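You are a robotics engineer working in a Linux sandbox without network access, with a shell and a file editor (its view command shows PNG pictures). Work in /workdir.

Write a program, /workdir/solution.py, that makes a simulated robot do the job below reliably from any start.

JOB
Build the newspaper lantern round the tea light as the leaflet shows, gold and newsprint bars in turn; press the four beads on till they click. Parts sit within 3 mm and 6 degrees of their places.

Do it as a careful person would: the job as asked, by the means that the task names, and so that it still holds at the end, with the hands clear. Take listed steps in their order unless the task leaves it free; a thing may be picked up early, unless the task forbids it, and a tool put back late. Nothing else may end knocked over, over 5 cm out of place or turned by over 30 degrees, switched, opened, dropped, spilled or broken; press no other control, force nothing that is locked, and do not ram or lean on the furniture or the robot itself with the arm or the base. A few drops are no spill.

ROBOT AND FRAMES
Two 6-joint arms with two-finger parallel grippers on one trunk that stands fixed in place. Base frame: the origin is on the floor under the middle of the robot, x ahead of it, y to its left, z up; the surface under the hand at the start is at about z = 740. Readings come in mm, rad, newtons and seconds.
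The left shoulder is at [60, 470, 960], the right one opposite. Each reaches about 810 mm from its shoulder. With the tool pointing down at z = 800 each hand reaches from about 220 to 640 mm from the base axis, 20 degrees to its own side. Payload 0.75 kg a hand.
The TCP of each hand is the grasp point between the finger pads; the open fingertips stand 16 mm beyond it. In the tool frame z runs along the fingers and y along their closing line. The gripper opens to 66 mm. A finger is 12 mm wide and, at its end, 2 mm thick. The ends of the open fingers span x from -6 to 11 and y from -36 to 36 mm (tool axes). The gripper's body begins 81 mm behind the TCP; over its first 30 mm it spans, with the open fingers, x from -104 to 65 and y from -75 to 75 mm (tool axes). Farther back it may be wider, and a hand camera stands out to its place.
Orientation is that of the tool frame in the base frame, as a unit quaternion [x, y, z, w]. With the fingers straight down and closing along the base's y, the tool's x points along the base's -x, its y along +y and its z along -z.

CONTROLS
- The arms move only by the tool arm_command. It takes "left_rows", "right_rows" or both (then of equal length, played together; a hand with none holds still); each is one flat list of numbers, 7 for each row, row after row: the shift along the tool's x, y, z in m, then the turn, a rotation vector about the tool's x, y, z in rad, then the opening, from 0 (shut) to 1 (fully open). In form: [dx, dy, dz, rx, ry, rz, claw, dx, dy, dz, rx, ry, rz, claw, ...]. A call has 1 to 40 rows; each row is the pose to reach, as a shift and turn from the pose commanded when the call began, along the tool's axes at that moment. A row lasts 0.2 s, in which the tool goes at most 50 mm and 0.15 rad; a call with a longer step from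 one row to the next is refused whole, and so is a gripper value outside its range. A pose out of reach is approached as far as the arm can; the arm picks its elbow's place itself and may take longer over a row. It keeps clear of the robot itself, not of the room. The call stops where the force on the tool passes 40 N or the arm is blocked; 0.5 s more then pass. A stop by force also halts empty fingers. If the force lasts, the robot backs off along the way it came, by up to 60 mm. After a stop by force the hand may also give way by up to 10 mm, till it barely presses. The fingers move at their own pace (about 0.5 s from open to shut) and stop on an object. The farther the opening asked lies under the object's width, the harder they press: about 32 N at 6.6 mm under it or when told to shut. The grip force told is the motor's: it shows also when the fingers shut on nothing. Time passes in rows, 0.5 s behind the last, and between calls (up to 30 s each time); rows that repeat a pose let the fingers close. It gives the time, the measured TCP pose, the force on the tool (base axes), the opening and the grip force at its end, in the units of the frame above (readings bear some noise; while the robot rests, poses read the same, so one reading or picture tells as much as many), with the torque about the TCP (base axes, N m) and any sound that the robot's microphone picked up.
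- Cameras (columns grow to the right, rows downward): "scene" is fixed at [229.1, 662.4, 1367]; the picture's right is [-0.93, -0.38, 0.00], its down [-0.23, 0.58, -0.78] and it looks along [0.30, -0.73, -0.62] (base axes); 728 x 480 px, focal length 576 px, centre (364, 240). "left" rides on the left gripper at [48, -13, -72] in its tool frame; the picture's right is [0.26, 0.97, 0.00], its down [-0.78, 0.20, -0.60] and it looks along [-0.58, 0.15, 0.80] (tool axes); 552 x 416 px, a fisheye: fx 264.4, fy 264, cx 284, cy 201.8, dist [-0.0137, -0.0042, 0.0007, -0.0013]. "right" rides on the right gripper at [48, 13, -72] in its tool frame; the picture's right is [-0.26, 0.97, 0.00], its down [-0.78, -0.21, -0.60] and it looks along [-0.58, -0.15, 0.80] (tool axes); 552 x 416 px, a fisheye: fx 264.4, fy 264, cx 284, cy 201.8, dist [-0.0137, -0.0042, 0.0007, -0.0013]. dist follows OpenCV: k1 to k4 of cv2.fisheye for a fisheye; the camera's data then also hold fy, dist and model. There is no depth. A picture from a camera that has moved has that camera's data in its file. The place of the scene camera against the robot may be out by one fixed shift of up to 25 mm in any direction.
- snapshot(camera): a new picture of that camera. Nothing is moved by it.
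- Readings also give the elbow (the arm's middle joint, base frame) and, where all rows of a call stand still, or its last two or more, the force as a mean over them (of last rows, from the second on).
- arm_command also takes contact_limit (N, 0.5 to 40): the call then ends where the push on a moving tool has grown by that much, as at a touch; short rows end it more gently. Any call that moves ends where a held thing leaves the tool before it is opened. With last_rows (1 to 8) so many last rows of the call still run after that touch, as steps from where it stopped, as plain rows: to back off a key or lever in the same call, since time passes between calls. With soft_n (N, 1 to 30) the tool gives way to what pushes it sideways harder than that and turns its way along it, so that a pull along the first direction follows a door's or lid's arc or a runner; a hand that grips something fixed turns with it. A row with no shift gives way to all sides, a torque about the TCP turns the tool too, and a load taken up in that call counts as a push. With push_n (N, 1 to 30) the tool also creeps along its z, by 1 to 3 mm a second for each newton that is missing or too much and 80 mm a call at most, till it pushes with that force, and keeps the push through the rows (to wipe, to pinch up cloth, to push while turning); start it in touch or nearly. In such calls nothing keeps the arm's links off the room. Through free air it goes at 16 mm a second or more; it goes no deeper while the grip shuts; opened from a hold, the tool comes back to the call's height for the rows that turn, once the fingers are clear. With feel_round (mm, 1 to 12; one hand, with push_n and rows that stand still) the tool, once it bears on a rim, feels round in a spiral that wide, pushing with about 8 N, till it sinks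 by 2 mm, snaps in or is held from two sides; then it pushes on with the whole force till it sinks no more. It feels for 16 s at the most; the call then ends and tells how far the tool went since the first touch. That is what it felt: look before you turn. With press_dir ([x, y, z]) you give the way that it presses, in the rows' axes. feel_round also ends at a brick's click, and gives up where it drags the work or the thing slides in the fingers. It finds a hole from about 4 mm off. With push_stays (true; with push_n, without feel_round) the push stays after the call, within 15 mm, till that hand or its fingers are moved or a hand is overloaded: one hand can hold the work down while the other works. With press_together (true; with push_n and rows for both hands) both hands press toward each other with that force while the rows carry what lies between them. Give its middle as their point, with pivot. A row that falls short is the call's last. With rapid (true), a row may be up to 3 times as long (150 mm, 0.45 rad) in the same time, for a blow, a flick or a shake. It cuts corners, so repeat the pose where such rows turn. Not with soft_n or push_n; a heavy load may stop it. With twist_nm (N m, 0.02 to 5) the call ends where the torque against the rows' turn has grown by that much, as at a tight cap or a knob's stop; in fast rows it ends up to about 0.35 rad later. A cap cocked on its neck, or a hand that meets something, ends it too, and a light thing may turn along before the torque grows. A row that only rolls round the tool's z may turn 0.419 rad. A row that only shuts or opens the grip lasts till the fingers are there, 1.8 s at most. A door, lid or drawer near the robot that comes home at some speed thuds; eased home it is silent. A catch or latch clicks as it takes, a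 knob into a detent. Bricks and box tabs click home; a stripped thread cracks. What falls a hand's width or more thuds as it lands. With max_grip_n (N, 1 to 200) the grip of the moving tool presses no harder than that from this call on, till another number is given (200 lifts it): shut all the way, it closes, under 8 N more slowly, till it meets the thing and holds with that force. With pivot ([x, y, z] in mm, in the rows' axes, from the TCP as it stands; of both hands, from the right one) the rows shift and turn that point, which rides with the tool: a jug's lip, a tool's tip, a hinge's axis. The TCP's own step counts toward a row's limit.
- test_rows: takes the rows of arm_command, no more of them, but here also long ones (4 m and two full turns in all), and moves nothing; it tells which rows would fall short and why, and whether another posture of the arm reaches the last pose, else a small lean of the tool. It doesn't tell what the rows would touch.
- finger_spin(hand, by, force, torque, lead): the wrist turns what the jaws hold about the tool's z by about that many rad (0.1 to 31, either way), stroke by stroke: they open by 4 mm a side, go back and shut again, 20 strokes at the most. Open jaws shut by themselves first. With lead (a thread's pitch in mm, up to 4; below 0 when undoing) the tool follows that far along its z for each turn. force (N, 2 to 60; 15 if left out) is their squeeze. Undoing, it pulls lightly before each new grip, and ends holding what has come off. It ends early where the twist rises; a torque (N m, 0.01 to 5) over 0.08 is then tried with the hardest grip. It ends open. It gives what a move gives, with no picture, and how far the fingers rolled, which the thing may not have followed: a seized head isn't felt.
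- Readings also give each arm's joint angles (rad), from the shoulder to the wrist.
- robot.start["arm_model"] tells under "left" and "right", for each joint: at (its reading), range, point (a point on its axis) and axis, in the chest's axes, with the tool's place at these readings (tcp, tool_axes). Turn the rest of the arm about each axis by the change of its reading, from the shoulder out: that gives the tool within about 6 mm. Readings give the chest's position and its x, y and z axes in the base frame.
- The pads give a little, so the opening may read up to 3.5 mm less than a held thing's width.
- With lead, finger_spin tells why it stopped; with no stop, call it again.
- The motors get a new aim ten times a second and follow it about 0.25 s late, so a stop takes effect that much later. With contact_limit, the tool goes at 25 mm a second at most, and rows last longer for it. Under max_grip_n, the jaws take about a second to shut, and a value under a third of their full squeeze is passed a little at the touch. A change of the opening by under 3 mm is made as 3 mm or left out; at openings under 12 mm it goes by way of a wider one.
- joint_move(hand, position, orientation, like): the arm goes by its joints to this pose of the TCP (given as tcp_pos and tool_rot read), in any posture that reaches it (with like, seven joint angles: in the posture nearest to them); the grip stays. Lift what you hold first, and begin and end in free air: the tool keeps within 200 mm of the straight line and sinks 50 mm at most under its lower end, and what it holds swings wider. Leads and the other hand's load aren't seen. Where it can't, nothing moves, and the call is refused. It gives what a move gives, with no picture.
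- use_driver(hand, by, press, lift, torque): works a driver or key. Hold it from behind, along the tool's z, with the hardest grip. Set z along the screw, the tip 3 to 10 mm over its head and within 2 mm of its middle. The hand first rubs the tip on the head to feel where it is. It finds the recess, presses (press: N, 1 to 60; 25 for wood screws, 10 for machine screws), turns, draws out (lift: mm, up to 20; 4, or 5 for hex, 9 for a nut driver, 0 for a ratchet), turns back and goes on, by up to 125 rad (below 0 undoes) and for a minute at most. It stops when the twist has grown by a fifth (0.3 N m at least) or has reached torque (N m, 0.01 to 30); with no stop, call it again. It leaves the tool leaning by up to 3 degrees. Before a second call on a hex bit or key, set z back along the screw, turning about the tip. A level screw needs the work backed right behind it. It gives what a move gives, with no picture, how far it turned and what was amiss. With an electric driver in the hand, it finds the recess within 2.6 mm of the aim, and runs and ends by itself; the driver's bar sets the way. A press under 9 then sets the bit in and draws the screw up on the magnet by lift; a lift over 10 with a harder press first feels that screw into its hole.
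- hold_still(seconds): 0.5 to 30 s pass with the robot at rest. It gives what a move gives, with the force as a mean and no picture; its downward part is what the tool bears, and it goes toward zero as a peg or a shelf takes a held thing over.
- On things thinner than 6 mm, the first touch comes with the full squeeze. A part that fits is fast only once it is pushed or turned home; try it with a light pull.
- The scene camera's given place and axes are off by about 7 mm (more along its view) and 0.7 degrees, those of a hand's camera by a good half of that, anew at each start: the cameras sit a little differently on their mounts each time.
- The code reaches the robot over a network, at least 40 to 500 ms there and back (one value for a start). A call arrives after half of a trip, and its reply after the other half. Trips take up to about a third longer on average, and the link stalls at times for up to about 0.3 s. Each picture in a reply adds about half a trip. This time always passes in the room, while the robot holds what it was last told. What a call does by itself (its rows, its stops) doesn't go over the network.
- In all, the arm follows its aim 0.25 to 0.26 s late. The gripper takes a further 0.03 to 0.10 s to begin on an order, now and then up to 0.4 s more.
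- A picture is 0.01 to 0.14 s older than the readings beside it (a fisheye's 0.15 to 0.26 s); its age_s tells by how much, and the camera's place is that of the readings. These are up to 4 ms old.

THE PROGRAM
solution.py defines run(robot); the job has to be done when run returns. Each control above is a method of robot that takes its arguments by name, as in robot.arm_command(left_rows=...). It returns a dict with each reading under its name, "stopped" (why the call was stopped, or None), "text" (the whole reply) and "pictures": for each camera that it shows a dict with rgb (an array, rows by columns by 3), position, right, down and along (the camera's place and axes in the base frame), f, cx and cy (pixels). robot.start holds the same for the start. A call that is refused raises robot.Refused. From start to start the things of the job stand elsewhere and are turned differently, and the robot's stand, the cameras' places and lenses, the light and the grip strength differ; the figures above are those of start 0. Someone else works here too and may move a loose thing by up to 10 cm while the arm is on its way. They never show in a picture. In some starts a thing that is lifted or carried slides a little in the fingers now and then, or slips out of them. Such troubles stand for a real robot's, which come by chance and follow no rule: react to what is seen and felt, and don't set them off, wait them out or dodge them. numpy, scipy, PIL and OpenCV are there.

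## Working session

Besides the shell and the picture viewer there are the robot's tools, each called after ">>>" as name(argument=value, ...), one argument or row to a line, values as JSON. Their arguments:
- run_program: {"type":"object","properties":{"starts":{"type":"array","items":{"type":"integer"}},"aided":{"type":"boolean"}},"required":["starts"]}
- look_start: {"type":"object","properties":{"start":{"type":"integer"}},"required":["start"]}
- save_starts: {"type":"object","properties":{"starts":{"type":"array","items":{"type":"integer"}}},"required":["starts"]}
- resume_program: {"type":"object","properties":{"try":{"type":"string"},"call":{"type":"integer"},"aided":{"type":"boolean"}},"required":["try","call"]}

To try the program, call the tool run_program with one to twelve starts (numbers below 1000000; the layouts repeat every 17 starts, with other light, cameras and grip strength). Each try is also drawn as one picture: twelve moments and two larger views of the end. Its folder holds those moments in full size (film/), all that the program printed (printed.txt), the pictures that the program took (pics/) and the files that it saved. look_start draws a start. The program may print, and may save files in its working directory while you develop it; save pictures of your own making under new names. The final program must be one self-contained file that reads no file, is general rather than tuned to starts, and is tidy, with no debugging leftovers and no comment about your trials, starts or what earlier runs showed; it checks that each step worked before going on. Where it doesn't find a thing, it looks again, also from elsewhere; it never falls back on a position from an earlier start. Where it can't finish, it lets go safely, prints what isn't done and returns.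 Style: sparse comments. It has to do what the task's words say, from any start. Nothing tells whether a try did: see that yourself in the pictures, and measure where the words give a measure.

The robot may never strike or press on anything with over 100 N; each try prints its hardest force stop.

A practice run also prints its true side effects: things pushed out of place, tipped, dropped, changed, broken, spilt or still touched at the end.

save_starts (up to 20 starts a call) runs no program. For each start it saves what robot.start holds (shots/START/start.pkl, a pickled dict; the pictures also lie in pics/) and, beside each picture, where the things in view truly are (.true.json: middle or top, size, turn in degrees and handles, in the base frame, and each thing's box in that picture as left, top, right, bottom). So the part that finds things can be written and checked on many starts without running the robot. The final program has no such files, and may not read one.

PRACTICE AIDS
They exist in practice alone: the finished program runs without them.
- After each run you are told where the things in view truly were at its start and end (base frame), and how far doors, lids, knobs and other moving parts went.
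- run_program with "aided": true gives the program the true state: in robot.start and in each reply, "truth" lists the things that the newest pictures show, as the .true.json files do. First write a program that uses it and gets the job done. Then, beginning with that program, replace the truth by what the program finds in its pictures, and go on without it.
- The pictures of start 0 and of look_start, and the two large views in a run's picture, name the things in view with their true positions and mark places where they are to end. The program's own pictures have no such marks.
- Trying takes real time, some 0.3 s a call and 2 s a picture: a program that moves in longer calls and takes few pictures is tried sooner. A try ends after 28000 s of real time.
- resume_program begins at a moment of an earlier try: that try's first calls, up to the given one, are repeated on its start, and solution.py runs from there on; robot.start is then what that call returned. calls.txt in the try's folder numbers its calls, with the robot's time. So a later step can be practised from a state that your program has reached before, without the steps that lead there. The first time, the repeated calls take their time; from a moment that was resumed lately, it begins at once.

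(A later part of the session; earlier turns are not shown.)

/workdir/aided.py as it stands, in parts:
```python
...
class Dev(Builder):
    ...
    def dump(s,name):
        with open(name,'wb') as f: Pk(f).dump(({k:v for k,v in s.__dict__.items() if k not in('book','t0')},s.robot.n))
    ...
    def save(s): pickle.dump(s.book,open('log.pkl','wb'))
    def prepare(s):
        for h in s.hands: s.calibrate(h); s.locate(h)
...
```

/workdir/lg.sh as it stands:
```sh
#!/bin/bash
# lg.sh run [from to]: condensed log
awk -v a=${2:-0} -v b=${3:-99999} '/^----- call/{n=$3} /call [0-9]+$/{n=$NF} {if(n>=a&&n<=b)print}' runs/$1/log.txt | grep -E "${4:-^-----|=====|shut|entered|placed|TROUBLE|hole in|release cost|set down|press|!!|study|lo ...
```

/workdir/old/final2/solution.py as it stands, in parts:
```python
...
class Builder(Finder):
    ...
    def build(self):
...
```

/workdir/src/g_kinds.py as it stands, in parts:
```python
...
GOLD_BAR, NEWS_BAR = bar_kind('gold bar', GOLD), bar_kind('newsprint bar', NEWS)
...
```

```bash
cd /workdir && cat > x_far.py <<'EOF'
import sys; sys.path.insert(0,'/workdir')
from aided import *
class X(Dev):
    k=0
    def set_down(s,hand):
        s.dump(f'sd{s.robot.n}.pkl'); s.k+=1
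        if s.k>3 or time.time()-s.t0>420: raise KeyError
        super().set_down(hand)
    def advance(s,kind,seats):
        if kind is NEWS_BAR: raise KeyError
        super().advance(kind,seats)
def run(robot):
    b=X(robot)
    try: b.prepare(); b.build()
    except KeyError: b.save()
EOF
cp x_far.py solution.py; cat aided.py; cat src/g_kinds.py
```

```text
# dev scaffolding: truth, logging
import sys,pickle,time; sys.path.insert(0,'/workdir')
import lib
from lib import *
np.set_printoptions(precision=2,suppress=True,linewidth=200)
KIND={'gold bar':GOLD_BAR,'newsprint bar':NEWS_BAR,'bangle crown':CROWN,'battery tea light':LIGHT,'top bead':BEAD}
BYNAME={k.name:k for k in KIND.values()}
def truth(tr,S): return [(KIND[t['name']],pose(rz(np.radians(t['yaw'])),np.array(t['centre'])-S[:3,3]+[0,0,{LIGHT:-18}.get(KIND[t['name']],0)]),t['tilt']) for t in tr if t['name'] in KIND]
LOG=[None]; CUR=[None]
def flog(*a):
    if LOG[0]: print(*[round(float(x),2) if isinstance(x,(float,np.floating)) else (np.array(x) if isinstance(x,tuple) else x) for x in a],file=LOG[0],flush=True)
lib.log=flog
class Spy:
    def __init__(s,robot):
        s.r=robot; s.Refused=robot.Refused; s.start=robot.start; s.truth=robot.start.get('truth',[]); s.n=0; s.t=robot.start.get('time_s',0); s.events=[]
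        if s.t!=0 or 'left_width' not in s.start: s.start=pickle.load(open('/workdir/shots/0/start.pkl','rb'))
    def __getattr__(s,name):
        def f(**k):
            r=getattr(s.r,name)(**k); s.truth=r.get('truth',s.truth); s.n+=1; s.t=r.get('time_s',s.t)
            t=[l for l in r['text'].split('\n') if 'hear' in l]
            if t or r.get('stopped'): flog('  !!',s.n,name,r.get('stopped'),t); s.events.append((s.n,(r.get('stopped') or '')[:60],t))
            return r
        return f
SEATS=[s for k,ss in STEPS for s in ss]
HOLDS=[h for k in KINDS for h in k.holds]+[ANYHOW]
class Pk(pickle.Pickler):
    def persistent_id(s,o):
        if isinstance(o,Kind): return ('k',o.name)
        if isinstance(o,Hold): return ('h',HOLDS.index(o))
        if isinstance(o,Spy): return ('r',0)
        if isinstance(o,View): return ('v',0)
        if isinstance(o,np.ndarray):
            for i,x in enumerate(SEATS):
                if x is o: return ('s',i)
class Up(pickle.Unpickler):
    def persistent_load(s,p): return {'k':lambda:BYNAME[p[1]],'h':lambda:HOLDS[p[1]],'r':lambda:s.robot,'v':lambda:None,'s':lambda:SEATS[p[1]]}[p[0]]()
class Dev(Builder):
    """The real program; the truth, if there, is only logged."""
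    def __init__(s,robot):
        LOG[0]=open('log.txt','w'); super().__init__(Spy(robot)); s.book=[]; s.t0=time.time(); s.S=None; s.notes=[]
        F=[t['centre'] for t in s.robot.truth if t['name']=='lantern foot']
        if F: s.S=shift(F[0][0],F[0][1],752)
    def say(s,part,P=None):
        P=part.place if P is None else P
        T=[t for t in truth(s.robot.truth,s.S) if t[0] is part.kind] if s.S is not None else []
        if not T: return ''
        k,p,t=min(T,key=lambda a:np.linalg.norm(a[1][:3,3]-P[:3,3])); return f"TRUE {p[:3,3]} yaw {np.degrees(yaw_of(p)):.0f} tilt {t}"
    def fit(s,part,*a,**k):
        f=super().fit(part,*a,**k); flog('     ',f.place[:3,3],s.say(part,f.place),'call',s.robot.n); return f
    def lies(s,part,*a):
        super().lies(part,*a); flog('  lies',part.kind.name,part.place[:3,3],'yaw %.0f tilt %.0f'%(np.degrees(yaw_of(part.place)),np.degrees(np.arccos(part.place[2,2].clip(-1,1)))),s.say(part))
    def lose(s,part,how):
        s.notes.append(f'{part.kind.name} {how} @{s.robot.n}'); flog('  lose',s.say(part)); super().lose(part,how)
    def look(s,h,*a):
        v=super().look(h,*a)
        s.book.append(dict(n=s.robot.n if not a else 0,h=h.name,cam=dict(f=v.focal[0],fy=v.focal[1],cx=v.centre[0],cy=v.centre[1],dist=v.dist),camera=v.camera,tools=[x.tool for x in s.hands],widths=[x.width for x in s.hands],truth=s.robot.truth,S=s.S,foot=s.foot,parts=[(p.kind.name,p.place,p.hand and p.hand.name) for p in s.parts]))
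        return v
    def advance(s,kind,seats):
        flog('----- call',s.robot.n,'sim %.0f real %.0f'%(s.robot.t,time.time()-s.t0)); s.dump(f'st{s.robot.n}.pkl'); s.save()
        super().advance(kind,seats)
    def dump(s,name):
        with open(name,'wb') as f: Pk(f).dump(({k:v for k,v in s.__dict__.items() if k not in('book','t0')},s.robot.n))
    def restore(s,name):
        u=Up(open(name,'rb')); u.robot=s.robot; d,s.robot.n=u.load(); s.__dict__.update(d)
        for p in s.parts+s.lost: p.views=[]
    def save(s): pickle.dump(s.book,open('log.pkl','wb'))
    def prepare(s):
        for h in s.hands: s.calibrate(h); s.locate(h)
    def go(s,f):
        import traceback
        try: f(); print('END ok',end=' ')
        except (Trouble,s.robot.Refused) as t: print('GAVE UP',t,end=' ')
        except Exception: print(traceback.format_exc()[-900:]); flog(traceback.format_exc())
        try: s.leave()
        finally: s.save()
        print('sim %.0f real %.0f'%(s.robot.t,time.time()-s.t0),s.notes)


# ---------------------------------------------------------------- the parts

def sphere(count):
    """Directions spread evenly all round."""
    z, a = 1 - (2 * np.arange(count) + 1) / count, np.arange(count) * 2.39996
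    return np.c_[np.sqrt(1 - z * z) * np.cos(a), np.sqrt(1 - z * z) * np.sin(a), z]


def grip_at(x, depth, tilt, heading=0.0):
    """The tool's pose on a part, with the lower corner of the fingertips at that depth."""
    return pose(rz(heading) @ ry(tilt) @ DOWN, (x, 0, depth + 4.9 * abs(np.sin(tilt)))) @ shift(*-TIP)


class Hold:
    """A way to hold parts.

    widths: the least and the most that the gripper reads in it; wide, loose: the openings to come down over a
    part and to let it go; force: the hardest squeeze; grips: tool poses on the part, each with its cost.
    """

    def __init__(self, widths, wide, loose, force, grips):
        self.widths, self.wide, self.loose, self.force = widths, wide, loose, force
        self.grips, self.fees = (np.array(a) for a in zip(*grips))

    def fees_for(self, part):
        """After a miss the costs are shuffled a little, so that the next try is a different one."""
        return self.fees + min(part.misses, 2) * np.random.default_rng(part.misses).random(len(self.fees))


class Kind:
    """What all parts of one sort share.

    period: the turn after which it looks the same, 0 if it is round; under: from its origin down to its underside;
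    mouth: the height at which it meets its place; clear: the agreement with pictures that leaves no doubt;
    holds: the first is for building, the others only for setting it down elsewhere.
    """

    def __init__(self, name, count, shape, bulk, period, under, mouth, clear, holds):
        self.name, self.count, self.shape, self.bulk, self.period = name, count, shape, bulk, period
        self.under, self.mouth, self.clear, self.holds, self.hold = under, mouth, clear, holds, holds[0]
        self.turns = np.array([pose(rz(a)) for a in np.arange(0, TAU - 0.01, period or TAU / 24)])
        if period:
            self.turns = np.vstack([self.turns, self.turns @ pose(rx(np.pi))])
        self.holes = [solid for solid in shape if solid.stuff == HOLE]
        many = np.repeat(bulk, 100 // len(bulk) + 1, 0)
        ways = sphere(len(many))[np.arange(len(many)) * 37 % len(many)]
        skin, halo = many[:, :3] + 0.75 * many[:, 3:] * ways, many[:, :3] + (many[:, 3:] + 11) * unit(ways * (1, 1, 0))
        halo = halo[(cdist(halo, bulk[:, :3]) - bulk[:, 3]).min(1) > 8]
        self.skin, self.probes = skin, np.vstack([skin, halo])
        self.signs = np.r_[np.full(len(skin), 1 / len(skin)), np.full(len(halo), -0.6 / len(halo))]


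PAPER_GRIP, EYE_GRIP = 28, 18  # a harder squeeze may crush rolled paper
TILTS = np.arange(-1, 0.65, 0.1)
EYES = balls([circle(6.5, 8, x, 0, z) for x in (-SPAN, SPAN) for z in (-3.5, 3.5)], 3.5)


def between_eyes(grips):
    """Those of the grips on a bar in which the shut fingers keep clear of its eyes."""
    gaps = gripper_gap(np.array([grip for grip, _ in grips]), 5, EYES)
    return [(grip, fee + 4 * max(1 - gap / 9, 0) ** 2) for (grip, fee), gap in zip(grips, gaps) if gap > 2.5]


BY_RODS = Hold((3, 6), 19, 12, PAPER_GRIP,
               between_eyes([(grip_at(x, depth, tilt), (x / 22) ** 2 + (tilt / 0.6) ** 2 + (depth + 5))
                             for depth in (-5, -2.5) for x in (-18, -9, 0, 9, 18) for tilt in TILTS]))
ASKEW = Hold((3, 13.5), 24, 22, PAPER_GRIP,
             between_eyes([(pose(rx(side * roll)) @ grip_at(x, -4.5, tilt), (x / 22) ** 2 + (tilt / 0.6) ** 2 + fee)
                           for roll, fee in ((0, 0), (0.25, 0.5), (0.5, 2), (1.05, 0), (1.2, 0.5), (1.35, 2), (1.55, 6))
                           for side in (-1, 1) for x in (-14, 0, 14) for tilt in TILTS[2::2]]))
NARROWLY = Hold(ASKEW.widths, 20, 22, PAPER_GRIP, zip(ASKEW.grips, ASKEW.fees + 2))
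BY_FACES = Hold((10.5, 15), 24, 22, EYE_GRIP,
                [(pose(rx(roll)) @ grip_at(x, depth, tilt), 6 + (tilt / 0.6) ** 2 + depth / 3)
                 for roll in (-1.57, 1.57) for x in (-SPAN, SPAN) for depth in (1, 4) for tilt in TILTS[2::2]])
BY_EYE = Hold((15, 22), 33, 28, EYE_GRIP,
              [(grip_at(x, -4.5, tilt, heading), 1 + (heading / 0.8) ** 2 + (tilt / 0.6) ** 2)
               for x in (-SPAN, SPAN) for heading in np.arange(-0.9, 1, 0.3) for tilt in TILTS[2::2]])


def bar_kind(name, stuff):
    shape = ([Cylinder((x, 0, -6.7), (x, 0, 6.7), EYE_RADIUS, stuff) for x in (-SPAN, SPAN)]
             + [Cylinder((-33, 0, z), (33, 0, z), 2.95, stuff, rims=False) for z in (-3.3, 3.3)]
             + [Spot((x, 0, 6.7 * side), side * UP, 3.4) for x in (-SPAN, SPAN) for side in (-1, 1)])
    bulk = np.vstack([EYES, balls([np.linspace((-30, 0, z), (30, 0, z), 11) for z in (-3.5, 3.5)], 3.5)])
    return Kind(name, 4, shape, bulk, np.pi, 7, POST_TOP, 0.62, (BY_RODS, ASKEW, BY_EYE, NARROWLY, BY_FACES))


GOLD_BAR, NEWS_BAR = bar_kind('gold bar', GOLD), bar_kind('newsprint bar', NEWS)
BARS = (GOLD_BAR, NEWS_BAR)
CROWN = Kind('crown', 1,
             [Cylinder((x, y, -4), (x, y, 4), EYE_RADIUS, GOLD) for x, y in POSTS]
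             + [Cylinder((*p * 0.58, 0), (*p * 0.85, 0), 3, GOLD, rims=False) for p in POSTS]
             + hoop(32.5, 4, -2, RED) + hoop(32.5, 4, 2, RED),
             np.vstack([balls([circle(6, 8, *p) for p in POSTS], 4), balls([circle(32.5, 40, z=z) for z in (-2, 2)], 2),
                        balls([(*p * s, 0) for p in POSTS for s in (0.64, 0.72, 0.8)], 3)]),
             np.pi / 2, 4, POST_TOP, 0.4,
             [Hold((1.5, 5.5), 18, 10, PAPER_GRIP,
                   [(pose(rz(a)) @ grip_at(32.5, -3.3, tilt, heading), (a / 0.5) ** 2 + (tilt / 0.4) ** 2)
                    for a in (-0.35, 0, 0.35) for heading in (-np.pi / 2, np.pi / 2) for tilt in TILTS[2::2]])])
LIGHT = Kind('tea light', 1,
             [Cylinder((0, 0, 0), (0, 0, 18), 19, WHITE), Cylinder((0, 0, 18), (0, 0, 34), 3, GOLD, rims=False)],
             balls([circle(15, 16, z=4), circle(15, 16, z=14), circle(8, 8, z=14), (0, 0, 24), (0, 0, 32)], 4),
             0, 0, FOOT_TOP + 4.5, 0.55,
             [Hold((32, 39), 51, 44, FULL_GRIP, [(grip_at(0, 7, tilt), (tilt / 0.5) ** 2) for tilt in TILTS[1:]])])
BY_SIDES = Hold((12, 19), 28, 23, FULL_GRIP,
                [(pose(ry(tilt) @ DOWN) @ shift(-TIP[0], 0, -13), min((tilt / 0.7) ** 2, 3 * abs(tilt)) + 1.4 * (tilt > 1.1))
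                 for tilt in np.arange(-3.15, 3.1, 0.15)])
# A bead that is only just between the fingertips would shoot away from a firm grip.
ANYHOW = Hold((12, 19), 24, 23, 7, [(pose(), 2.5)])
BEAD = Kind('bead', 4, [Ball((0, 0, 0), BEAD_RADIUS, GREEN)], balls([(0, 0, 0)], BEAD_RADIUS),
            0, 7, POST_TOP, 0.44, [BY_SIDES])
KINDS = (CROWN, LIGHT, NEWS_BAR, GOLD_BAR, BEAD)


class Part:
    def __init__(self, kind):
        self.kind, self.rest, self.views, self.sides = kind, pose(), [], []
        self.hand = self.hold = self.grasp = self.goal = self.seat = self.giver = None
        self.handled = self.misses = self.fumbles = self.presses = 0
        self.studied = self.plain = self.steady = self.clicked = self.done = False

    @property
    def place(self):
        return self.hand.tool @ self.grasp if self.hand else self.rest

    @place.setter
    def place(self, place):
        self.rest = place
        if self.hand:
            self.grasp = inv(self.hand.tool) @ place

    @property
    def body(self):
        return self.kind.shape, self.place

    @property
    def bulk(self):
        return moved(self.place, self.kind.bulk)
```

>>> run_program(
  starts=[208,200],
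  aided=true,
)

```text
start 208: the program ran to its end; ended at 169 s after 86 calls; force stops 0; side effects: ln bar1 is still touched; picture: runs/045_start208/film.png
truly, at the start (base frame, mm): battery tea light middle [499.0, -173.0, 770.0], turned -10.0 degrees; gold bar middle [611.0, -37.0, 759.0], turned 81.0 degrees; gold bar middle [413.0, -215.0, 759.0], turned 0.0 degrees; newsprint bar middle [385.0, 95.0, 759.0], turned 159.0 degrees; newsprint bar middle [394.0, -4.0, 759.0], turned -92.0 degrees; gold bar middle [413.0, 195.0, 759.0], turned 0.0 degrees; gold bar middle [390.0, -166.0, 759.0], turned 178.0 degrees; newsprint bar middle [395.0, 273.0, 757.0], turned 13.0 degrees; newsprint bar middle [518.0, -287.0, 758.0], turned -72.0 degrees; bangle crown middle [558.0, 165.0, 756.0], turned -82.0 degrees; top bead middle [623.0, -284.0, 760.0], turned -38.0 degrees; top bead middle [571.0, -148.0, 760.0], turned 36.0 degrees; top bead middle [351.0, -48.0, 760.0], turned 136.0 degrees; top bead middle [626.0, -125.0, 760.0], turned 145.0 degrees; lantern foot middle [508.0, -10.0, 797.0], turned -90.0 degrees; blue work board middle [488.0, -10.0, 751.0], turned -90.0 degrees
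truly, at the end (base frame, mm): battery tea light middle [508.0, -11.0, 788.0], turned -86.0 degrees; gold bar middle [612.0, -37.0, 801.0], turned 81.0 degrees; gold bar middle [413.0, -215.0, 759.0], turned 0.0 degrees; newsprint bar middle [385.0, 95.0, 759.0], turned 159.0 degrees; newsprint bar middle [394.0, -4.0, 759.0], turned -92.0 degrees; gold bar middle [467.0, -10.0, 777.0], turned 90.0 degrees; gold bar middle [390.0, -166.0, 759.0], turned 178.0 degrees; newsprint bar middle [395.0, 273.0, 757.0], turned 14.0 degrees; newsprint bar middle [518.0, -287.0, 758.0], turned -72.0 degrees; bangle crown middle [558.0, 165.0, 756.0], turned -82.0 degrees; top bead middle [623.0, -284.0, 760.0], turned -38.0 degrees; top bead middle [571.0, -148.0, 760.0], turned 36.0 degrees; top bead middle [626.0, -125.0, 760.0], turned 145.0 degrees; lantern foot middle [509.0, -10.0, 797.0], turned -90.0 degrees; blue work board middle [488.0, -10.0, 751.0], turned -90.0 degrees; lantern leaflet middle [792.0, -34.0, 873.0], turned -93.0 degrees

start 200: the program ran to its end; ended at 207 s after 99 calls; force stops 0; side effects: ln bar1 is still touched; picture: runs/045_start200/film.png
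truly, at the start (base frame, mm): battery tea light middle [483.0, -274.0, 770.0], turned -103.0 degrees; gold bar middle [413.0, 95.0, 759.0], turned 0.0 degrees; gold bar middle [450.0, -203.0, 759.0], turned -178.0 degrees; newsprint bar middle [573.0, 107.0, 759.0], turned -163.0 degrees; newsprint bar middle [579.0, -214.0, 759.0], turned 81.0 degrees; gold bar middle [389.0, 166.0, 759.0], turned -152.0 degrees; gold bar middle [423.0, -113.0, 759.0], turned 173.0 degrees; newsprint bar middle [403.0, 276.0, 756.0], turned 29.0 degrees; newsprint bar middle [578.0, -314.0, 750.0], turned 179.0 degrees; bangle crown middle [573.0, 251.0, 756.0], turned -111.0 degrees; top bead middle [560.0, -117.0, 760.0], turned -35.0 degrees; top bead middle [433.0, -275.0, 760.0], turned 47.0 degrees; top bead middle [416.0, -12.0, 760.0], turned -97.0 degrees; top bead middle [381.0, -240.0, 760.0], turned 74.0 degrees; lantern foot middle [508.0, -10.0, 797.0], turned -90.0 degrees; blue work board middle [488.0, -10.0, 751.0], turned -90.0 degrees
truly, at the end (base frame, mm): battery tea light middle [508.0, -11.0, 788.0], turned 122.0 degrees; gold bar middle [412.0, 95.0, 800.0], turned 0.0 degrees; gold bar middle [450.0, -203.0, 759.0], turned -178.0 degrees; newsprint bar middle [573.0, 107.0, 759.0], turned -164.0 degrees; newsprint bar middle [579.0, -214.0, 759.0], turned 81.0 degrees; gold bar middle [466.0, -10.0, 777.0], turned -91.0 degrees; gold bar middle [423.0, -113.0, 759.0], turned 173.0 degrees; newsprint bar middle [403.0, 276.0, 756.0], turned 29.0 degrees; newsprint bar middle [578.0, -314.0, 750.0], turned 179.0 degrees; bangle crown middle [573.0, 251.0, 756.0], turned -111.0 degrees; top bead middle [560.0, -117.0, 760.0], turned -35.0 degrees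; top bead middle [433.0, -275.0, 760.0], turned 47.0 degrees; top bead middle [416.0, -12.0, 760.0], turned -97.0 degrees; blue work board middle [488.0, -10.0, 751.0], turned -90.0 degrees; lantern foot middle [508.0, -10.0, 797.0], turned -90.0 degrees; lantern leaflet middle [752.0, 26.0, 873.0], turned -90.0 degrees
```

```bash
cd /workdir && ls runs/045_start208 runs/045_start200; ./lg.sh 045_start208; echo; ./lg.sh 045_start200; cat src/i_cell.py
```

```text
runs/045_start200:
calls.txt
film
film.png
log.pkl
log.txt
pics
printed.txt
sd99.pkl
solution.py
st28.pkl
st59.pkl
st61.pkl
st89.pkl
st91.pkl

runs/045_start208:
calls.txt
film
film.png
log.pkl
log.txt
pics
printed.txt
sd86.pkl
solution.py
st24.pkl
st44.pkl
st46.pkl
st72.pkl
st74.pkl
----- call 24 sim 40 real 101
===== tea light 1.6 right 0 [ -10. -164. 0. 0. 0. 0.] [ 0. -0. 8.91 0.16 0.38 -0.77]
 shut 35.6 [ 0.46 -1.02 0.04 -0.14 0.07 0.02]
 release cost 0.8 True
 entered 1.59 2.33 4.5
----- call 44 sim 85 real 247
 placed 0.44 1.3
----- call 46 sim 85 real 254
===== gold bar 1.7 left 0 [-96. 205.2 7. -0. 0. 0.03] [ 0. 0. -3.09 0. 0.4 0. ]
 shut 4.8 [ 0.47 -0.61 1.32 0.06 0.2 0.09]
 release cost 1.2 True
 entered 0.59 65.33 73.0
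----- call 72 sim 142 real 431
 placed 1.07 -0.14
----- call 74 sim 142 real 436
 study gold bar 1.26 [102.4 -26.8 7. -0. 0. 1.41]
===== gold bar 10.0 right 2 [103.2 -26.8 7. -0. 0. 1.41] [-42. 0. -1.73 -0.09 -0.6 -0.29]
 shut 17.8 [-0.45 0.49 0.07 0.35 0.36 0.61]
 release cost inf True

 closer 0.67 [ 68.3 -304.3 -2. 1.57 -0.02 -0.02]
----- call 28 sim 54 real 135
 study tea light 0.66 [ -23.5 -264. 0. 0. 0. 0. ]
===== tea light 1.4 right 0 [ -23.5 -264. 0. 0. 0. 0. ] [ 0. 0. 8.91 -0.05 0.4 0.26]
 shut 35.4 [ 1.46 -1.02 0.57 0.04 0.51 -0.32]
 release cost 0.6 True
 entered 0.32 1.07 4.5
----- call 59 sim 125 real 354
 placed 0.54 2.24
----- call 61 sim 125 real 360
 study gold bar 1.27 [-120. 176. 7. -0. 0. 0.49]
===== gold bar 1.7 left 0 [-120. 176. 7. -0. 0. 0.49] [ 0. 0. -3.09 0. 0.4 0. ]
 shut 4.8 [-0.51 0.03 0.55 0.09 0.29 -0.15]
 release cost 1.2 True
 entered 2.13 64.42 73.0
----- call 89 sim 192 real 539
 placed 1.04 0.36
----- call 91 sim 192 real 543
===== gold bar 7.0 left 1 [-95.2 105.2 7. 0. 0. 0. ] [ 0. 0. -4.5 0. -0. 0. ]
 shut 4.8 [ 0.4 -0. -0.74 0.07 -0.36 -0.05]
 release cost inf True


# ---------------------------------------------------------------- moving about and looking

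class Trouble(Exception):
    """A step did not go as it should."""


def dome(elevations, count):
    return np.array([rz(a) @ ry(-e)[:, 0] for e in elevations for a in np.arange(count) * TAU / count])


STEEP, SLANT, LOW, AROUND = dome((0.85, 1.1, 1.4), 8), dome((0.75, 1.0), 12), dome((0.65,), 16), dome((0.45, 0.7, 0.95), 18)
DETOURS = ((0, 0), (0, 0.2), (0.2, 0), (0, 0.4), (0.45, 0), (0.3, 0.4))


class Cell:
    """The two hands among the parts."""

    def __init__(self, robot):
        self.robot, self.hands = robot, [Hand(robot, 'left'), Hand(robot, 'right')]
        self.parts, self.lost = [], [Part(kind) for kind in KINDS for _ in range(kind.count)]
        self.foot, self.wall, self.stale, self.in_vain = pose(), 152.0, True, 0

    def other(self, hand):
        return self.hands[hand is self.hands[0]]

    def lose(self, part, how):
        if part.hand:
            part.hand.let_go()
        part.seat, self.stale = None, True
        self.parts.remove(part)
        self.lost.append(part)
        raise Trouble(f'a {part.kind.name} {how}')

    def check(self, hand):
        """Raises if the hand has lost what it held or its last move was cut short."""
        part = hand.load
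        if part and ('left the tool' in (hand.stopped or '') or hand.width < part.hold.widths[0] / 2):
            if part.goal is None or np.linalg.norm((part.place - part.goal)[:2, 3]) > 8:
                self.lose(part, 'slipped from the fingers')
            hand.leave_in(part.goal)
            hand.grip(part.hold.loose)
            raise Trouble(f'a {part.kind.name} slipped from the fingers over its place')
        if hand.stopped:
            raise Trouble(hand.stopped)

    def bulk(self, without=None):
        return np.vstack([FITTINGS, BOARD_RIM] + [p.bulk for p in self.parts if p is not without and not p.hand])

    def gap(self, hand, tools, width, bulk):
        near = cKDTree(tools[:, :3, 3]).query(bulk[:, :3], distance_upper_bound=230)[0] < np.inf
        return np.minimum(gripper_gap(tools, width, bulk[near]), ground_gap(tools, width, self.wall, hand.gauge.base))

    def rate(self, hand, tools, widths, bulk, rises=(0,), comfort=6.0):
        """A cost for each tool pose, and for the way up from it; infinite where it won't do."""
        flat = tools.reshape(-1, 4, 4)
        cost = np.maximum(strain(hand.gauge.joints(flat)), strain(hand.gauge.joints(raised(flat, rises[-1]))) - 1)
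        gap = np.full(len(flat), 80.0)
        for rise in rises:
            for width in widths:
                fit = np.flatnonzero(cost < np.inf)
                if len(fit):
                    gap[fit] = np.minimum(gap[fit], self.gap(hand, raised(flat[fit], rise), width, bulk))
                    cost[gap < 0.1 * comfort] = np.inf
        return (cost + 3 * np.maximum(1 - gap / comfort, 0) ** 2).reshape(tools.shape[:-2])

    def cheapest(self, hand, tools, fees, *terms):
        """The least sum of fee and rate among many tool poses, and its index."""
        flat, fees = tools.reshape(-1, 4, 4), np.broadcast_to(fees, tools.shape[:-2]).ravel()
        least, best = fees + strain(hand.gauge.joints(flat)), (np.inf, 0)
        for batch in np.array_split(np.argsort(least), len(flat) // 100 + 1):
            if least[batch[0]] >= best[0]:
                break
            cost = fees[batch] + self.rate(hand, flat[batch], *terms)
            best = min(best, (cost.min(), batch[np.argmin(cost)]))
        return best[0], np.unravel_index(best[1], tools.shape[:-2])

    @staticmethod
    def arm_bulk(hand, q):
        tool, wrist = hand.gauge.tool(q), hand.gauge.tool(q * [1, 1, 1, 1, 0, 1])
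        forearm = carry(tool, (0, 0, -HAND)) - np.arange(1, 6)[:, None] * 60 * wrist[:3, 2]
        load = [moved(tool @ hand.load.grasp, hand.load.kind.bulk[::8] + (0, 0, 0, 6))] if hand.load else []
        return np.vstack([moved(tool, ARM_BULK), balls([forearm], 45)] + load)

    def apart(self, hand, path, bulk):
        """The room between an arm and a set of balls, at each point of its path."""
        own = np.array([self.arm_bulk(hand, q) for q in path])
        return (np.linalg.norm(own[:, :, None, :3] - bulk[:, :3], axis=-1) - own[..., 3:] - bulk[:, 3]).min((1, 2))

    def route(self, hand, goal, opening):
        """Joint readings along a way to the goal, raised, swung out and drawn in as far as need be.

        With it comes the room to spare from the things below and from the other arm.
        The fingers go to their new opening on the middle stretch.
        """
        count = int(np.abs((goal - hand.q) * [4, 4, 3, 2, 2, 1]).max() / 0.25) + 8
        share = np.linspace(0, 1, 2 * count + 1)[:, None]
        other, bulk, ways = self.other(hand), self.bulk(), []
        for (out, back), lift in product(DETOURS, (0, 0.05, 0.1, 0.16, 0.24, 0.34, 0.48)):
            hump = np.abs(np.sin(np.pi * share)) ** 0.8 * [-out, -lift - back, 1.2 * back, 0, 0, 0]
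            path = np.clip(hand.q + (goal - hand.q) * share ** 2 * (3 - 2 * share) + hump, LOWEST, HIGHEST)
            tools = np.array([hand.gauge.tool(q) for q in path])
            gap = self.gap(hand, tools, hand.width, bulk)
            if hand.load:
                places, load = tools @ hand.load.grasp, hand.load.kind.bulk
                gap = np.minimum(gap, load_gap(places, load, bulk))
                gap = np.minimum(gap, [np.min(moved(p, load) @ [0, 0, 1, -1]) for p in places])
            elif abs(opening - hand.width) > 1:
                gap[count + 7:] = np.inf
                gap[count - 3:] = np.minimum(gap[count - 3:], self.gap(hand, tools[count - 3:], opening, bulk))
            gaps = np.array([gap, self.apart(hand, path, self.arm_bulk(other, other.q))])
            gone = np.linalg.norm(tools[:, :3, 3] - tools[[0, -1], None, :3, 3], axis=2)
            need = np.max([np.minimum((gaps[:, [0, -1], None] + rate * gone).min(1) - 2, most)
                           for rate, most in ((0.15, 25), (0.5, 8))], 0)
            spare = ((gaps - need) * np.where(gaps < 8, 4, 1)).min(1)
            ways.append((min(*spare, 0) - 6 * (out + back + lift), path[2::2], spare))
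            if spare.min() >= 0 or (spare[0] > -4 and spare[1] >= 0 and lift > 0.4):
                break
        return max(ways, key=first)[1:]

    def travel(self, hand, tool, opening=GAPE):
        goal, other = hand.gauge.exact_joints(tool), self.other(hand)
        if strain(goal) == np.inf:
            raise Trouble('a pose is out of reach')
        hand.sync()
        if not other.load and self.apart(hand, [goal], self.arm_bulk(other, other.q))[0] < 20:
            self.park(other)
        path, spare = self.route(hand, goal, opening)
        if spare[1] < -5 or spare[0] < -12:
            self.park(hand if other.load or spare[1] >= -5 else other)
            path, spare = self.route(hand, goal, opening)
        if spare.min() < -2:  # DEV
            log('  tight route', spare)
        if spare.min() < -18:
            raise Trouble('there is no free way')
        if not hand.load and opening != hand.opening:
            path, start = path[len(path) // 2 - 1:], path[:len(path) // 2 - 1]
            hand.follow(start)
            self.check(hand)
            hand.opening = opening
        hand.trim, hand.tried = np.zeros(6), 0
        hand.follow(path)
        self.check(hand)

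    def park(self, hand):
        """Takes a hand out of the way, and tells whether it had to move."""
        home = backward(hand.side, pose(DOWN, (330, hand.side * 400, 1000)))
        if np.abs(hand.q - home).max() < 0.1:
            return False
        hand.sync()
        hand.follow(self.route(hand, home, hand.opening)[0])
        self.check(hand)
        return True

    def blockers(self, hand):
        other = self.other(hand)
        return finger_bodies(hand.tool, hand.width) + finger_bodies(other.tool, other.width) + [(PALM, other.tool)]

    def bodies(self, without=None):
        return [p.body for p in self.parts if p is not without] + [(TABLE_TOP, pose())]

    def look(self, hand, picture=None):
        """Takes a picture and lets the board and the foot in it correct the arm's gauge."""
        picture = picture or hand.snapshot()
        doubt, tool = hand.gauge.doubt(hand.q), hand.tool
        view = View(picture, tool @ hand.mount)
        sights = [(view, BOARD + FOOT, self.blockers(hand) + self.bodies())]
        sure = np.diag(doubt)[:3].max() < 5
        for reaches in ((10, 4, 4), (40, 20, 8, 4, 4))[not sure:]:
            fit = Fit(sights, pose(), doubt, reaches, hinge=tool)
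            view.trusted = fit.cover > 0.6 and fit.count > 15
            if view.trusted:
                hand.gauge.learn(hand.q, inv(fit.place) @ tool, fit.spread)
                break
        view.camera, view.blockers = hand.tool @ hand.mount, self.blockers(hand)
        log('  look', hand.name, twist(inv(tool) @ hand.tool) * [1, 1, 1, 57, 57, 57], round(fit.cover, 2), fit.count)
        return view

    def fit(self, part, views, spread, reaches, hinge=np.eye(4), start=(0, 0, 0)):
        others = self.bodies(part) + [(BOARD, pose()), (FOOT + PEGS, self.foot)]
        sights = [(view, part.kind.shape, view.blockers + others) for view in views]
        fit = (BeadFit if part.kind is BEAD else Fit)(sights, part.place @ shift(*start), spread, reaches, part.place, hinge)
        log('  fit', part.kind.name, twist(inv(part.place) @ fit.place) * [1, 1, 1, 57, 57, 57], round(fit.cover, 2), fit.count)
        return fit

    def vantage(self, hands, points, directions, distances, fees=0.0, avoid=None):
        """Brings the camera of one of the hands to see some points from one of the directions, and tells which hand."""
        target = points.mean(0)
        eyes = np.array([target + d * directions for d in distances]).reshape(-1, 3)
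        fees = np.ravel([fees + np.zeros(len(directions)) + 0.7 * k for k in range(len(distances))])
        along = unit(target - eyes)
        across = unit(np.cross(along, UP + [1e-3, 0, 0]))
        frames = np.tile(np.eye(4), (len(eyes), 1, 1))
        frames[:, :3] = np.stack([np.cross(across, along), across, along, eyes], -1)
        options = [(np.inf, None, None)] * 5
        for hand in hands:
            # The target is to show just above the fingertips.
            tools = frames[:, None] @ [pose(rz(a) @ ry(0.3)) @ shift(*-hand.mount[:3, 3]) for a in np.arange(8) * TAU / 8]
            cost = 0.4 * self.rate(hand, tools, (GAPE,), self.bulk(), comfort=150) + fees[:, None]
            other = self.other(hand)
            stands = avoid or [other.q]
            bulk, there = np.vstack([self.arm_bulk(other, q) for q in stands]), other.gauge.tool(stands[0])
            screens = finger_bodies(there, other.width) + [(PALM, there)] if other.load else []
            screens += [(TOWER, pose())] * bool(beyond_foot(*target[:2]) > 0 and self.parts)
            for i, j in zip(*np.unravel_index(np.argsort(cost, None), cost.shape)):
                if cost[i, j] >= options[-1][0]:
                    break
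                hidden = cast(screens, eyes[i], unit(points - eyes[i]))[0] < np.linalg.norm(points - eyes[i], axis=1) - 3
                q = hand.gauge.exact_joints(tools[i, j])
                room = self.apart(hand, [q], bulk)[0] if other.load else np.inf
                if strain(q) < np.inf and room > 8:
                    total = cost[i, j] + 6 * hidden.mean() + 0.1 * np.abs(q - hand.q).max() + max(1.5 - room / 30, 0)
                    options = sorted(options + [(total, hand, tools[i, j])], key=first)[:-1]
        for need, (cost, hand, tool) in product((-5, -16), options):
            if hand and (not self.other(hand).load or self.route(hand, hand.gauge.exact_joints(tool), GAPE)[1].min() > need):
                log('  vantage', hand.name, round(cost, 2), hand.gauge.exact_joints(tool))
                if np.abs(hand.gauge.exact_joints(tool) - hand.q).max() > 0.1:
                    self.travel(hand, tool)
                return hand
        if any(self.other(hand).load and self.park(hand) for hand in hands):
            return self.vantage(hands, points, directions, distances, fees[:len(directions)], avoid)
        raise Trouble('there is no view of the work')
```

```bash
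cd /workdir && cat src/e_arm.py | sed -n 1,130p; cat src/f_room.py
```

```text
# ---------------------------------------------------------------- arms

UPPER_ARM, ELBOW_BEND, FOREARM, HAND = 305.85, 0.196, 300.0, 199.7
LOWEST = np.array([-2.9, -1.7, 0.55, -2.9, 0.3, -2.9])
HIGHEST = np.array([2.9, 1.15, 2.9, 2.9, 2.1, 2.9])
DOWN = ry(np.pi)
GAPE, FULL_GRIP = 66.0, 200
# How far the command must lead each joint against friction and sag: when it falls and when it rises.
LEADS = np.array([[-2.5, -54, -13, -2, -3, -2], [2.5, -6, -1, 2, 3, 2]]) / 1000
LEAST_RUN = np.array([0.45, 1.3, 1.1, 0.9, 0.9, 0.9]) / 1000  # for each mm of a run-up
STIFFNESS = np.array([200, 200, 200, 60, 60, 20])  # N m per rad


def forward(side, q):
    """The tool's pose in the base frame. side is 1 for the left arm and -1 for the right."""
    turret = rz(-side * q[0])
    forearm = turret @ ry(q[1] + q[2])
    tool = forearm @ rz(-side * q[3]) @ ry(q[4]) @ rz(-side * q[5])
    wrist = (60, side * 470, 960) + UPPER_ARM * turret @ ry(q[1] + ELBOW_BEND)[:, 2] + FOREARM * forearm[:, 2]
    return pose(tool, wrist + HAND * tool[:, 2])


def backward(side, tools):
    """Joint angles for one pose or many, elbow up; a pose out of reach gives a straight elbow."""
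    x, y, z = np.moveaxis(tools[..., :3, 3] - HAND * tools[..., :3, 2] - (60, side * 470, 960), -1, 0)
    heading, out = np.arctan2(y, x), np.hypot(x, y)
    bend = np.arccos(np.clip((out ** 2 + z ** 2 - UPPER_ARM ** 2 - FOREARM ** 2) / (2 * UPPER_ARM * FOREARM), -1, 1))
    lean = np.arctan2(out, z) - np.arctan2(FOREARM * np.sin(bend), UPPER_ARM + FOREARM * np.cos(bend))
    ch, sh, c, s = (a[..., None] for a in (np.cos(heading), np.sin(heading), np.cos(lean + bend), np.sin(lean + bend)))
    ahead = ch * tools[..., 0, :3] + sh * tools[..., 1, :3]
    across = ch * tools[..., 1, :3] - sh * tools[..., 0, :3]
    under, along = c * ahead - s * tools[..., 2, :3], s * ahead + c * tools[..., 2, :3]
    return np.stack([-side * heading, lean - ELBOW_BEND, bend + ELBOW_BEND,
                     -side * np.arctan2(across[..., 2], under[..., 2]), np.arccos(np.clip(along[..., 2], -1, 1)),
                     -side * np.arctan2(along[..., 1], -along[..., 0])], -1)


def slopes_of(function, values):
    """How a pose changes, in its own frame, with each of the values it depends on."""
    back = inv(function(values))
    return np.array([twist(back @ function(values + step)) for step in np.eye(len(values)) * 1e-5]).T / 1e-5


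def between(a, b, share):
    return pose(a[:3, :3] @ rot(share * rotvec(inv(a) @ b)), a[:3, 3] + share * (b[:3, 3] - a[:3, 3]))


def raised(tools, rise):
    """Tool poses drawn back as steeply as the slot between the fingers allows."""
    across, tools = tools[..., :3, 1], tools.copy()
    tools[..., :3, 3] += rise * unit(UP - across * across[..., 2:])
    return tools


class Gauge:
    """Kalman filter for an arm's errors: its stand, joint zeros, tool, and a rest that fades as the arm moves."""

    REST = np.square([1.0, 1.0, 1.0, 0.005, 0.005, 0.005])

    def __init__(self, side, site):
        self.side, self.site, self.anchor = side, site, np.zeros(6)
        self.errors = np.zeros(24)
        self.spread = np.diag(np.r_[np.square([25, 25, 8, 0.01, 0.01, 0.1, 0.02, 0.02, 0.03, 0.05, 0.05, 0.05,
                                               1.5, 1.5, 1.5, 0.008, 0.008, 0.008]), self.REST])

    @property
    def base(self):
        return untwist(self.errors[:6]) @ inv(self.site)

    def fade(self, q):
        return np.exp(-np.linalg.norm((q - self.anchor) * [2, 2, 2, 1, 1, 0.7]))

    def tool(self, q, errors=None):
        """The true tool pose in the site frame at these joint readings."""
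        e = self.errors if errors is None else errors
        return (untwist(e[:6]) @ inv(self.site) @ forward(self.side, q + e[6:12])
                @ untwist(e[12:18] + self.fade(q) * e[18:]))

    def joints(self, tools, rest=0.0):
        e = self.errors
        return backward(self.side, inv(self.base) @ tools @ inv(untwist(e[12:18] + rest * e[18:]))) - e[6:12]

    def exact_joints(self, tool):
        return self.joints(tool, self.fade(self.joints(tool)))

    def doubt(self, q):
        """Moves the filter to these readings and gives the spread of the tool's pose there."""
        keep = np.r_[np.ones(18), np.full(6, self.fade(q))]
        self.errors, self.anchor = self.errors * keep, q
        self.spread = self.spread * np.outer(keep, keep) + np.diag(np.r_[np.zeros(18), self.REST * (1.03 - keep[-1] ** 2)])
        slopes = slopes_of(lambda e: self.tool(q, e), self.errors)
        return slopes @ self.spread @ slopes.T

    def learn(self, q, tool, spread):
        """Takes in the pose and spread that a picture gave, starting from doubt(q)."""
        slopes = slopes_of(lambda e: self.tool(q, e), self.errors)
        before = slopes @ self.spread @ slopes.T
        gain = self.spread @ slopes.T @ np.linalg.inv(before)
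        for _ in range(3):
            self.errors = self.errors + gain @ twist(inv(self.tool(q)) @ tool)
        self.spread = self.spread - gain @ (before - spread) @ gain.T


class Hand:
    """An arm with its gripper and camera. Poses are true ones, in the site frame."""

    def __init__(self, robot, name):
        self.robot, self.name, self.side = robot, name, 1 if name == 'left' else -1
        self.gauge, self.opening, self.clicked = Gauge(self.side, pose()), GAPE, False
        self.read(robot.start)
        self.mount = self.told_mount = inv(forward(self.side, self.q)) @ camera_of(robot.start['pictures'][name])
        self.aim, self.trim, self.tried, self.synced, self.load = self.q, np.zeros(6), 0, False, None

    def read(self, reply):
        self.stopped = reply['stopped'] or ('the arm fell short' if 'out of reach' in reply['text'] else None)
        self.width = reply[self.name + '_width']
        self.listen(reply)
        told = pose(Rotation.from_quat(reply[self.name + '_tool_rot']).as_matrix(), reply[self.name + '_tcp_pos'])
        q = np.delete(reply[self.name + '_joint angles'], 2)
        weights = np.array([0.01, 0.01, 0.01, 1, 1, 1])
        slopes = slopes_of(lambda j: forward(self.side, j), q) * weights[:, None]
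        rest = twist(inv(forward(self.side, q)) @ told) * weights
        self.q = q + np.linalg.solve(slopes.T @ slopes + np.eye(6), slopes.T @ rest)
        if self.stopped:
            self.aim, self.synced = self.q, False

    def listen(self, reply):
        self.clicked |= bool(re.search('heard.*(snap|click)', reply['text']))


# ---------------------------------------------------------------- room to move

def balls(points, radius):
    points = np.vstack(points)
    return np.c_[points, np.full(len(points), radius)]


def circle(radius, count, x=0.0, y=0.0, z=0.0):
    a = np.arange(count) * TAU / count
    return np.c_[x + radius * np.cos(a), y + radius * np.sin(a), np.full(count, z)]


def rim(xs, ys, z):
    corners = np.array([(xs[i], ys[j], z) for i, j in ((0, 0), (0, 1), (1, 1), (1, 0), (0, 0))])
    return [np.linspace(a, b, int(np.linalg.norm(b - a) / 7)) for a, b in zip(corners, corners[1:])]


def moved(place, bulk):
    return np.c_[carry(place, bulk[:, :3]), bulk[:, 3]]


FITTINGS = np.vstack([
    balls([np.linspace((*p, FOOT_TOP), (*p, POST_TOP - POST_RADIUS), 16) for p in POSTS], POST_RADIUS),
    balls([peg.centre + 2 * UP for peg in PEGS], 3.5),
    balls([(x, y, 3) for x in (20, 80) for y in (-180, -240)], 3),
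    balls(rim((-58, 58), (-58, 58), FOOT_TOP - 2) + [circle(23, 24, z=FOOT_TOP + 2)], 2)])
TOWER = [box((-52, 52), (-52, 52), (0, POST_TOP), BROWN)]
BOARD_RIM = balls(rim((-158, 118), (-278, 278), -2), 2)

PALM = [box((-20, 20), (-76, 76), (-105, -81), BLACK), box((20, 65), (-28, 28), (-105, -74), BLACK),
        box((-120, -20), (-22, 22), (-140, -95), BLACK), box((-42, 32), (-35, 35), (-230, -105), BLACK)]
ARM_BULK = np.vstack([balls([(0, y, z) for y in (-30, 30) for z in (5, -25, -55)], 28),
                      balls([(0, y, -95) for y in (-55, 0, 55)] + [(x, 0, -105) for x in (-95, -50, 40)], 36),
                      balls([(0, 0, z) for z in (-140, -180, -220)], 45)])
TIP = np.array([4.5, 0.0, 16.0])
DECK_CORNER = (200, np.inf, 855)


def beyond_board(x, y):
    return np.maximum(np.abs(x + 20) - 140, np.abs(y) - 280)


def beyond_foot(x, y):
    return np.maximum(np.abs(x), np.abs(y)) - FOOT_HALF


def floor_height(x, y):
    return np.where(beyond_foot(x, y) < 0, FOOT_TOP, np.where(beyond_board(x, y) < 0, 0, -BOARD_THICK))


def gripper_gap(tools, width, bulk):
    """How far the gripper stays from a set of balls, for each of many tool poses. Its far parts get a margin."""
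    hulls = [(hull, side * width / 2, margin) for side in (-1, 1) for hull, margin in zip(FINGERS[side], (0, 2))]
    hulls += [(hull, 0, 8) for hull in PALM]
    local = (bulk[None, :, :3] - tools[:, None, :3, 3]) @ tools[:, :3, :3]
    gap = np.full(len(tools), 80.0)
    for hull, y, margin in hulls:
        points = local - (0, y, 0)
        row, column = np.nonzero(np.sum((points - hull.centre) ** 2, 2) < (hull.bound + 35 + bulk[:, 3]) ** 2)
        away = (points[row, column] @ hull.planes[:, :3].T + hull.planes[:, 3]).max(1)
        np.minimum.at(gap, row, away - bulk[column, 3] - margin)
    return gap


def ground_gap(tools, width, wall, base=None):
    """How far the gripper stays from the work, from the leaflet beyond x = wall, and from the robot's own deck."""
    corners = [hull.corners for hull in PALM]
    for side, (end, root) in FINGERS.items():
        edges = np.linspace(end.corners[:4], end.corners[4:], 19)[1:6].reshape(-1, 3)
        corners.append(np.vstack([end.corners, edges, root.corners]) + (0, side * width / 2, 0))
    corners = np.vstack(corners)
    points = corners @ tools[:, :3, :3].transpose(0, 2, 1) + tools[:, None, :3, 3]
    x, y, z = np.moveaxis(points, -1, 0)
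    gap = z + BOARD_THICK
    for out, up in ((beyond_board(x, y), z), (beyond_foot(x, y), z - FOOT_TOP)):
        gap = np.minimum(gap, np.where((out > 0) & (up > 0), np.hypot(out, up), np.maximum(out, up)))
    # Fingertips may go near the ground; the palm may not.
    gap += np.where(corners[:, 2] > 0, np.minimum(2 * gap, 4), np.where(corners[:, 2] < -70, -4, 0))
    gap = np.minimum(gap, (wall + 0.7 * (z + BOARD_THICK) - x) * 0.8)
    if base is not None:
        gap = np.minimum(gap, (carry(inv(base), points) - DECK_CORNER).max(2))
    return gap.min(1)


def load_gap(places, load, bulk):
    """How far a part stays from a set of balls, for each of many poses."""
    points = load[:, :3] @ places[:, :3, :3].transpose(0, 2, 1) + places[:, None, :3, 3]
    away, index = cKDTree(bulk[:, :3]).query(points, k=2)
    return ((away - bulk[index, 3]).min(2) - load[:, 3]).min(1)


def strain(q):
    """A cost for postures in which the arm is inexact: elbow or wrist nearly straight."""
    cost = ((np.maximum(1.0 - q[..., 2], 0) / 0.2) ** 2 + (np.maximum(0.8 - q[..., 4], 0) / 0.25) ** 2
            + 0.04 * (q[..., 3] ** 2 + q[..., 5] ** 2))
    return np.where(np.all((q > LOWEST) & (q < HIGHEST), -1), cost, np.inf)
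```

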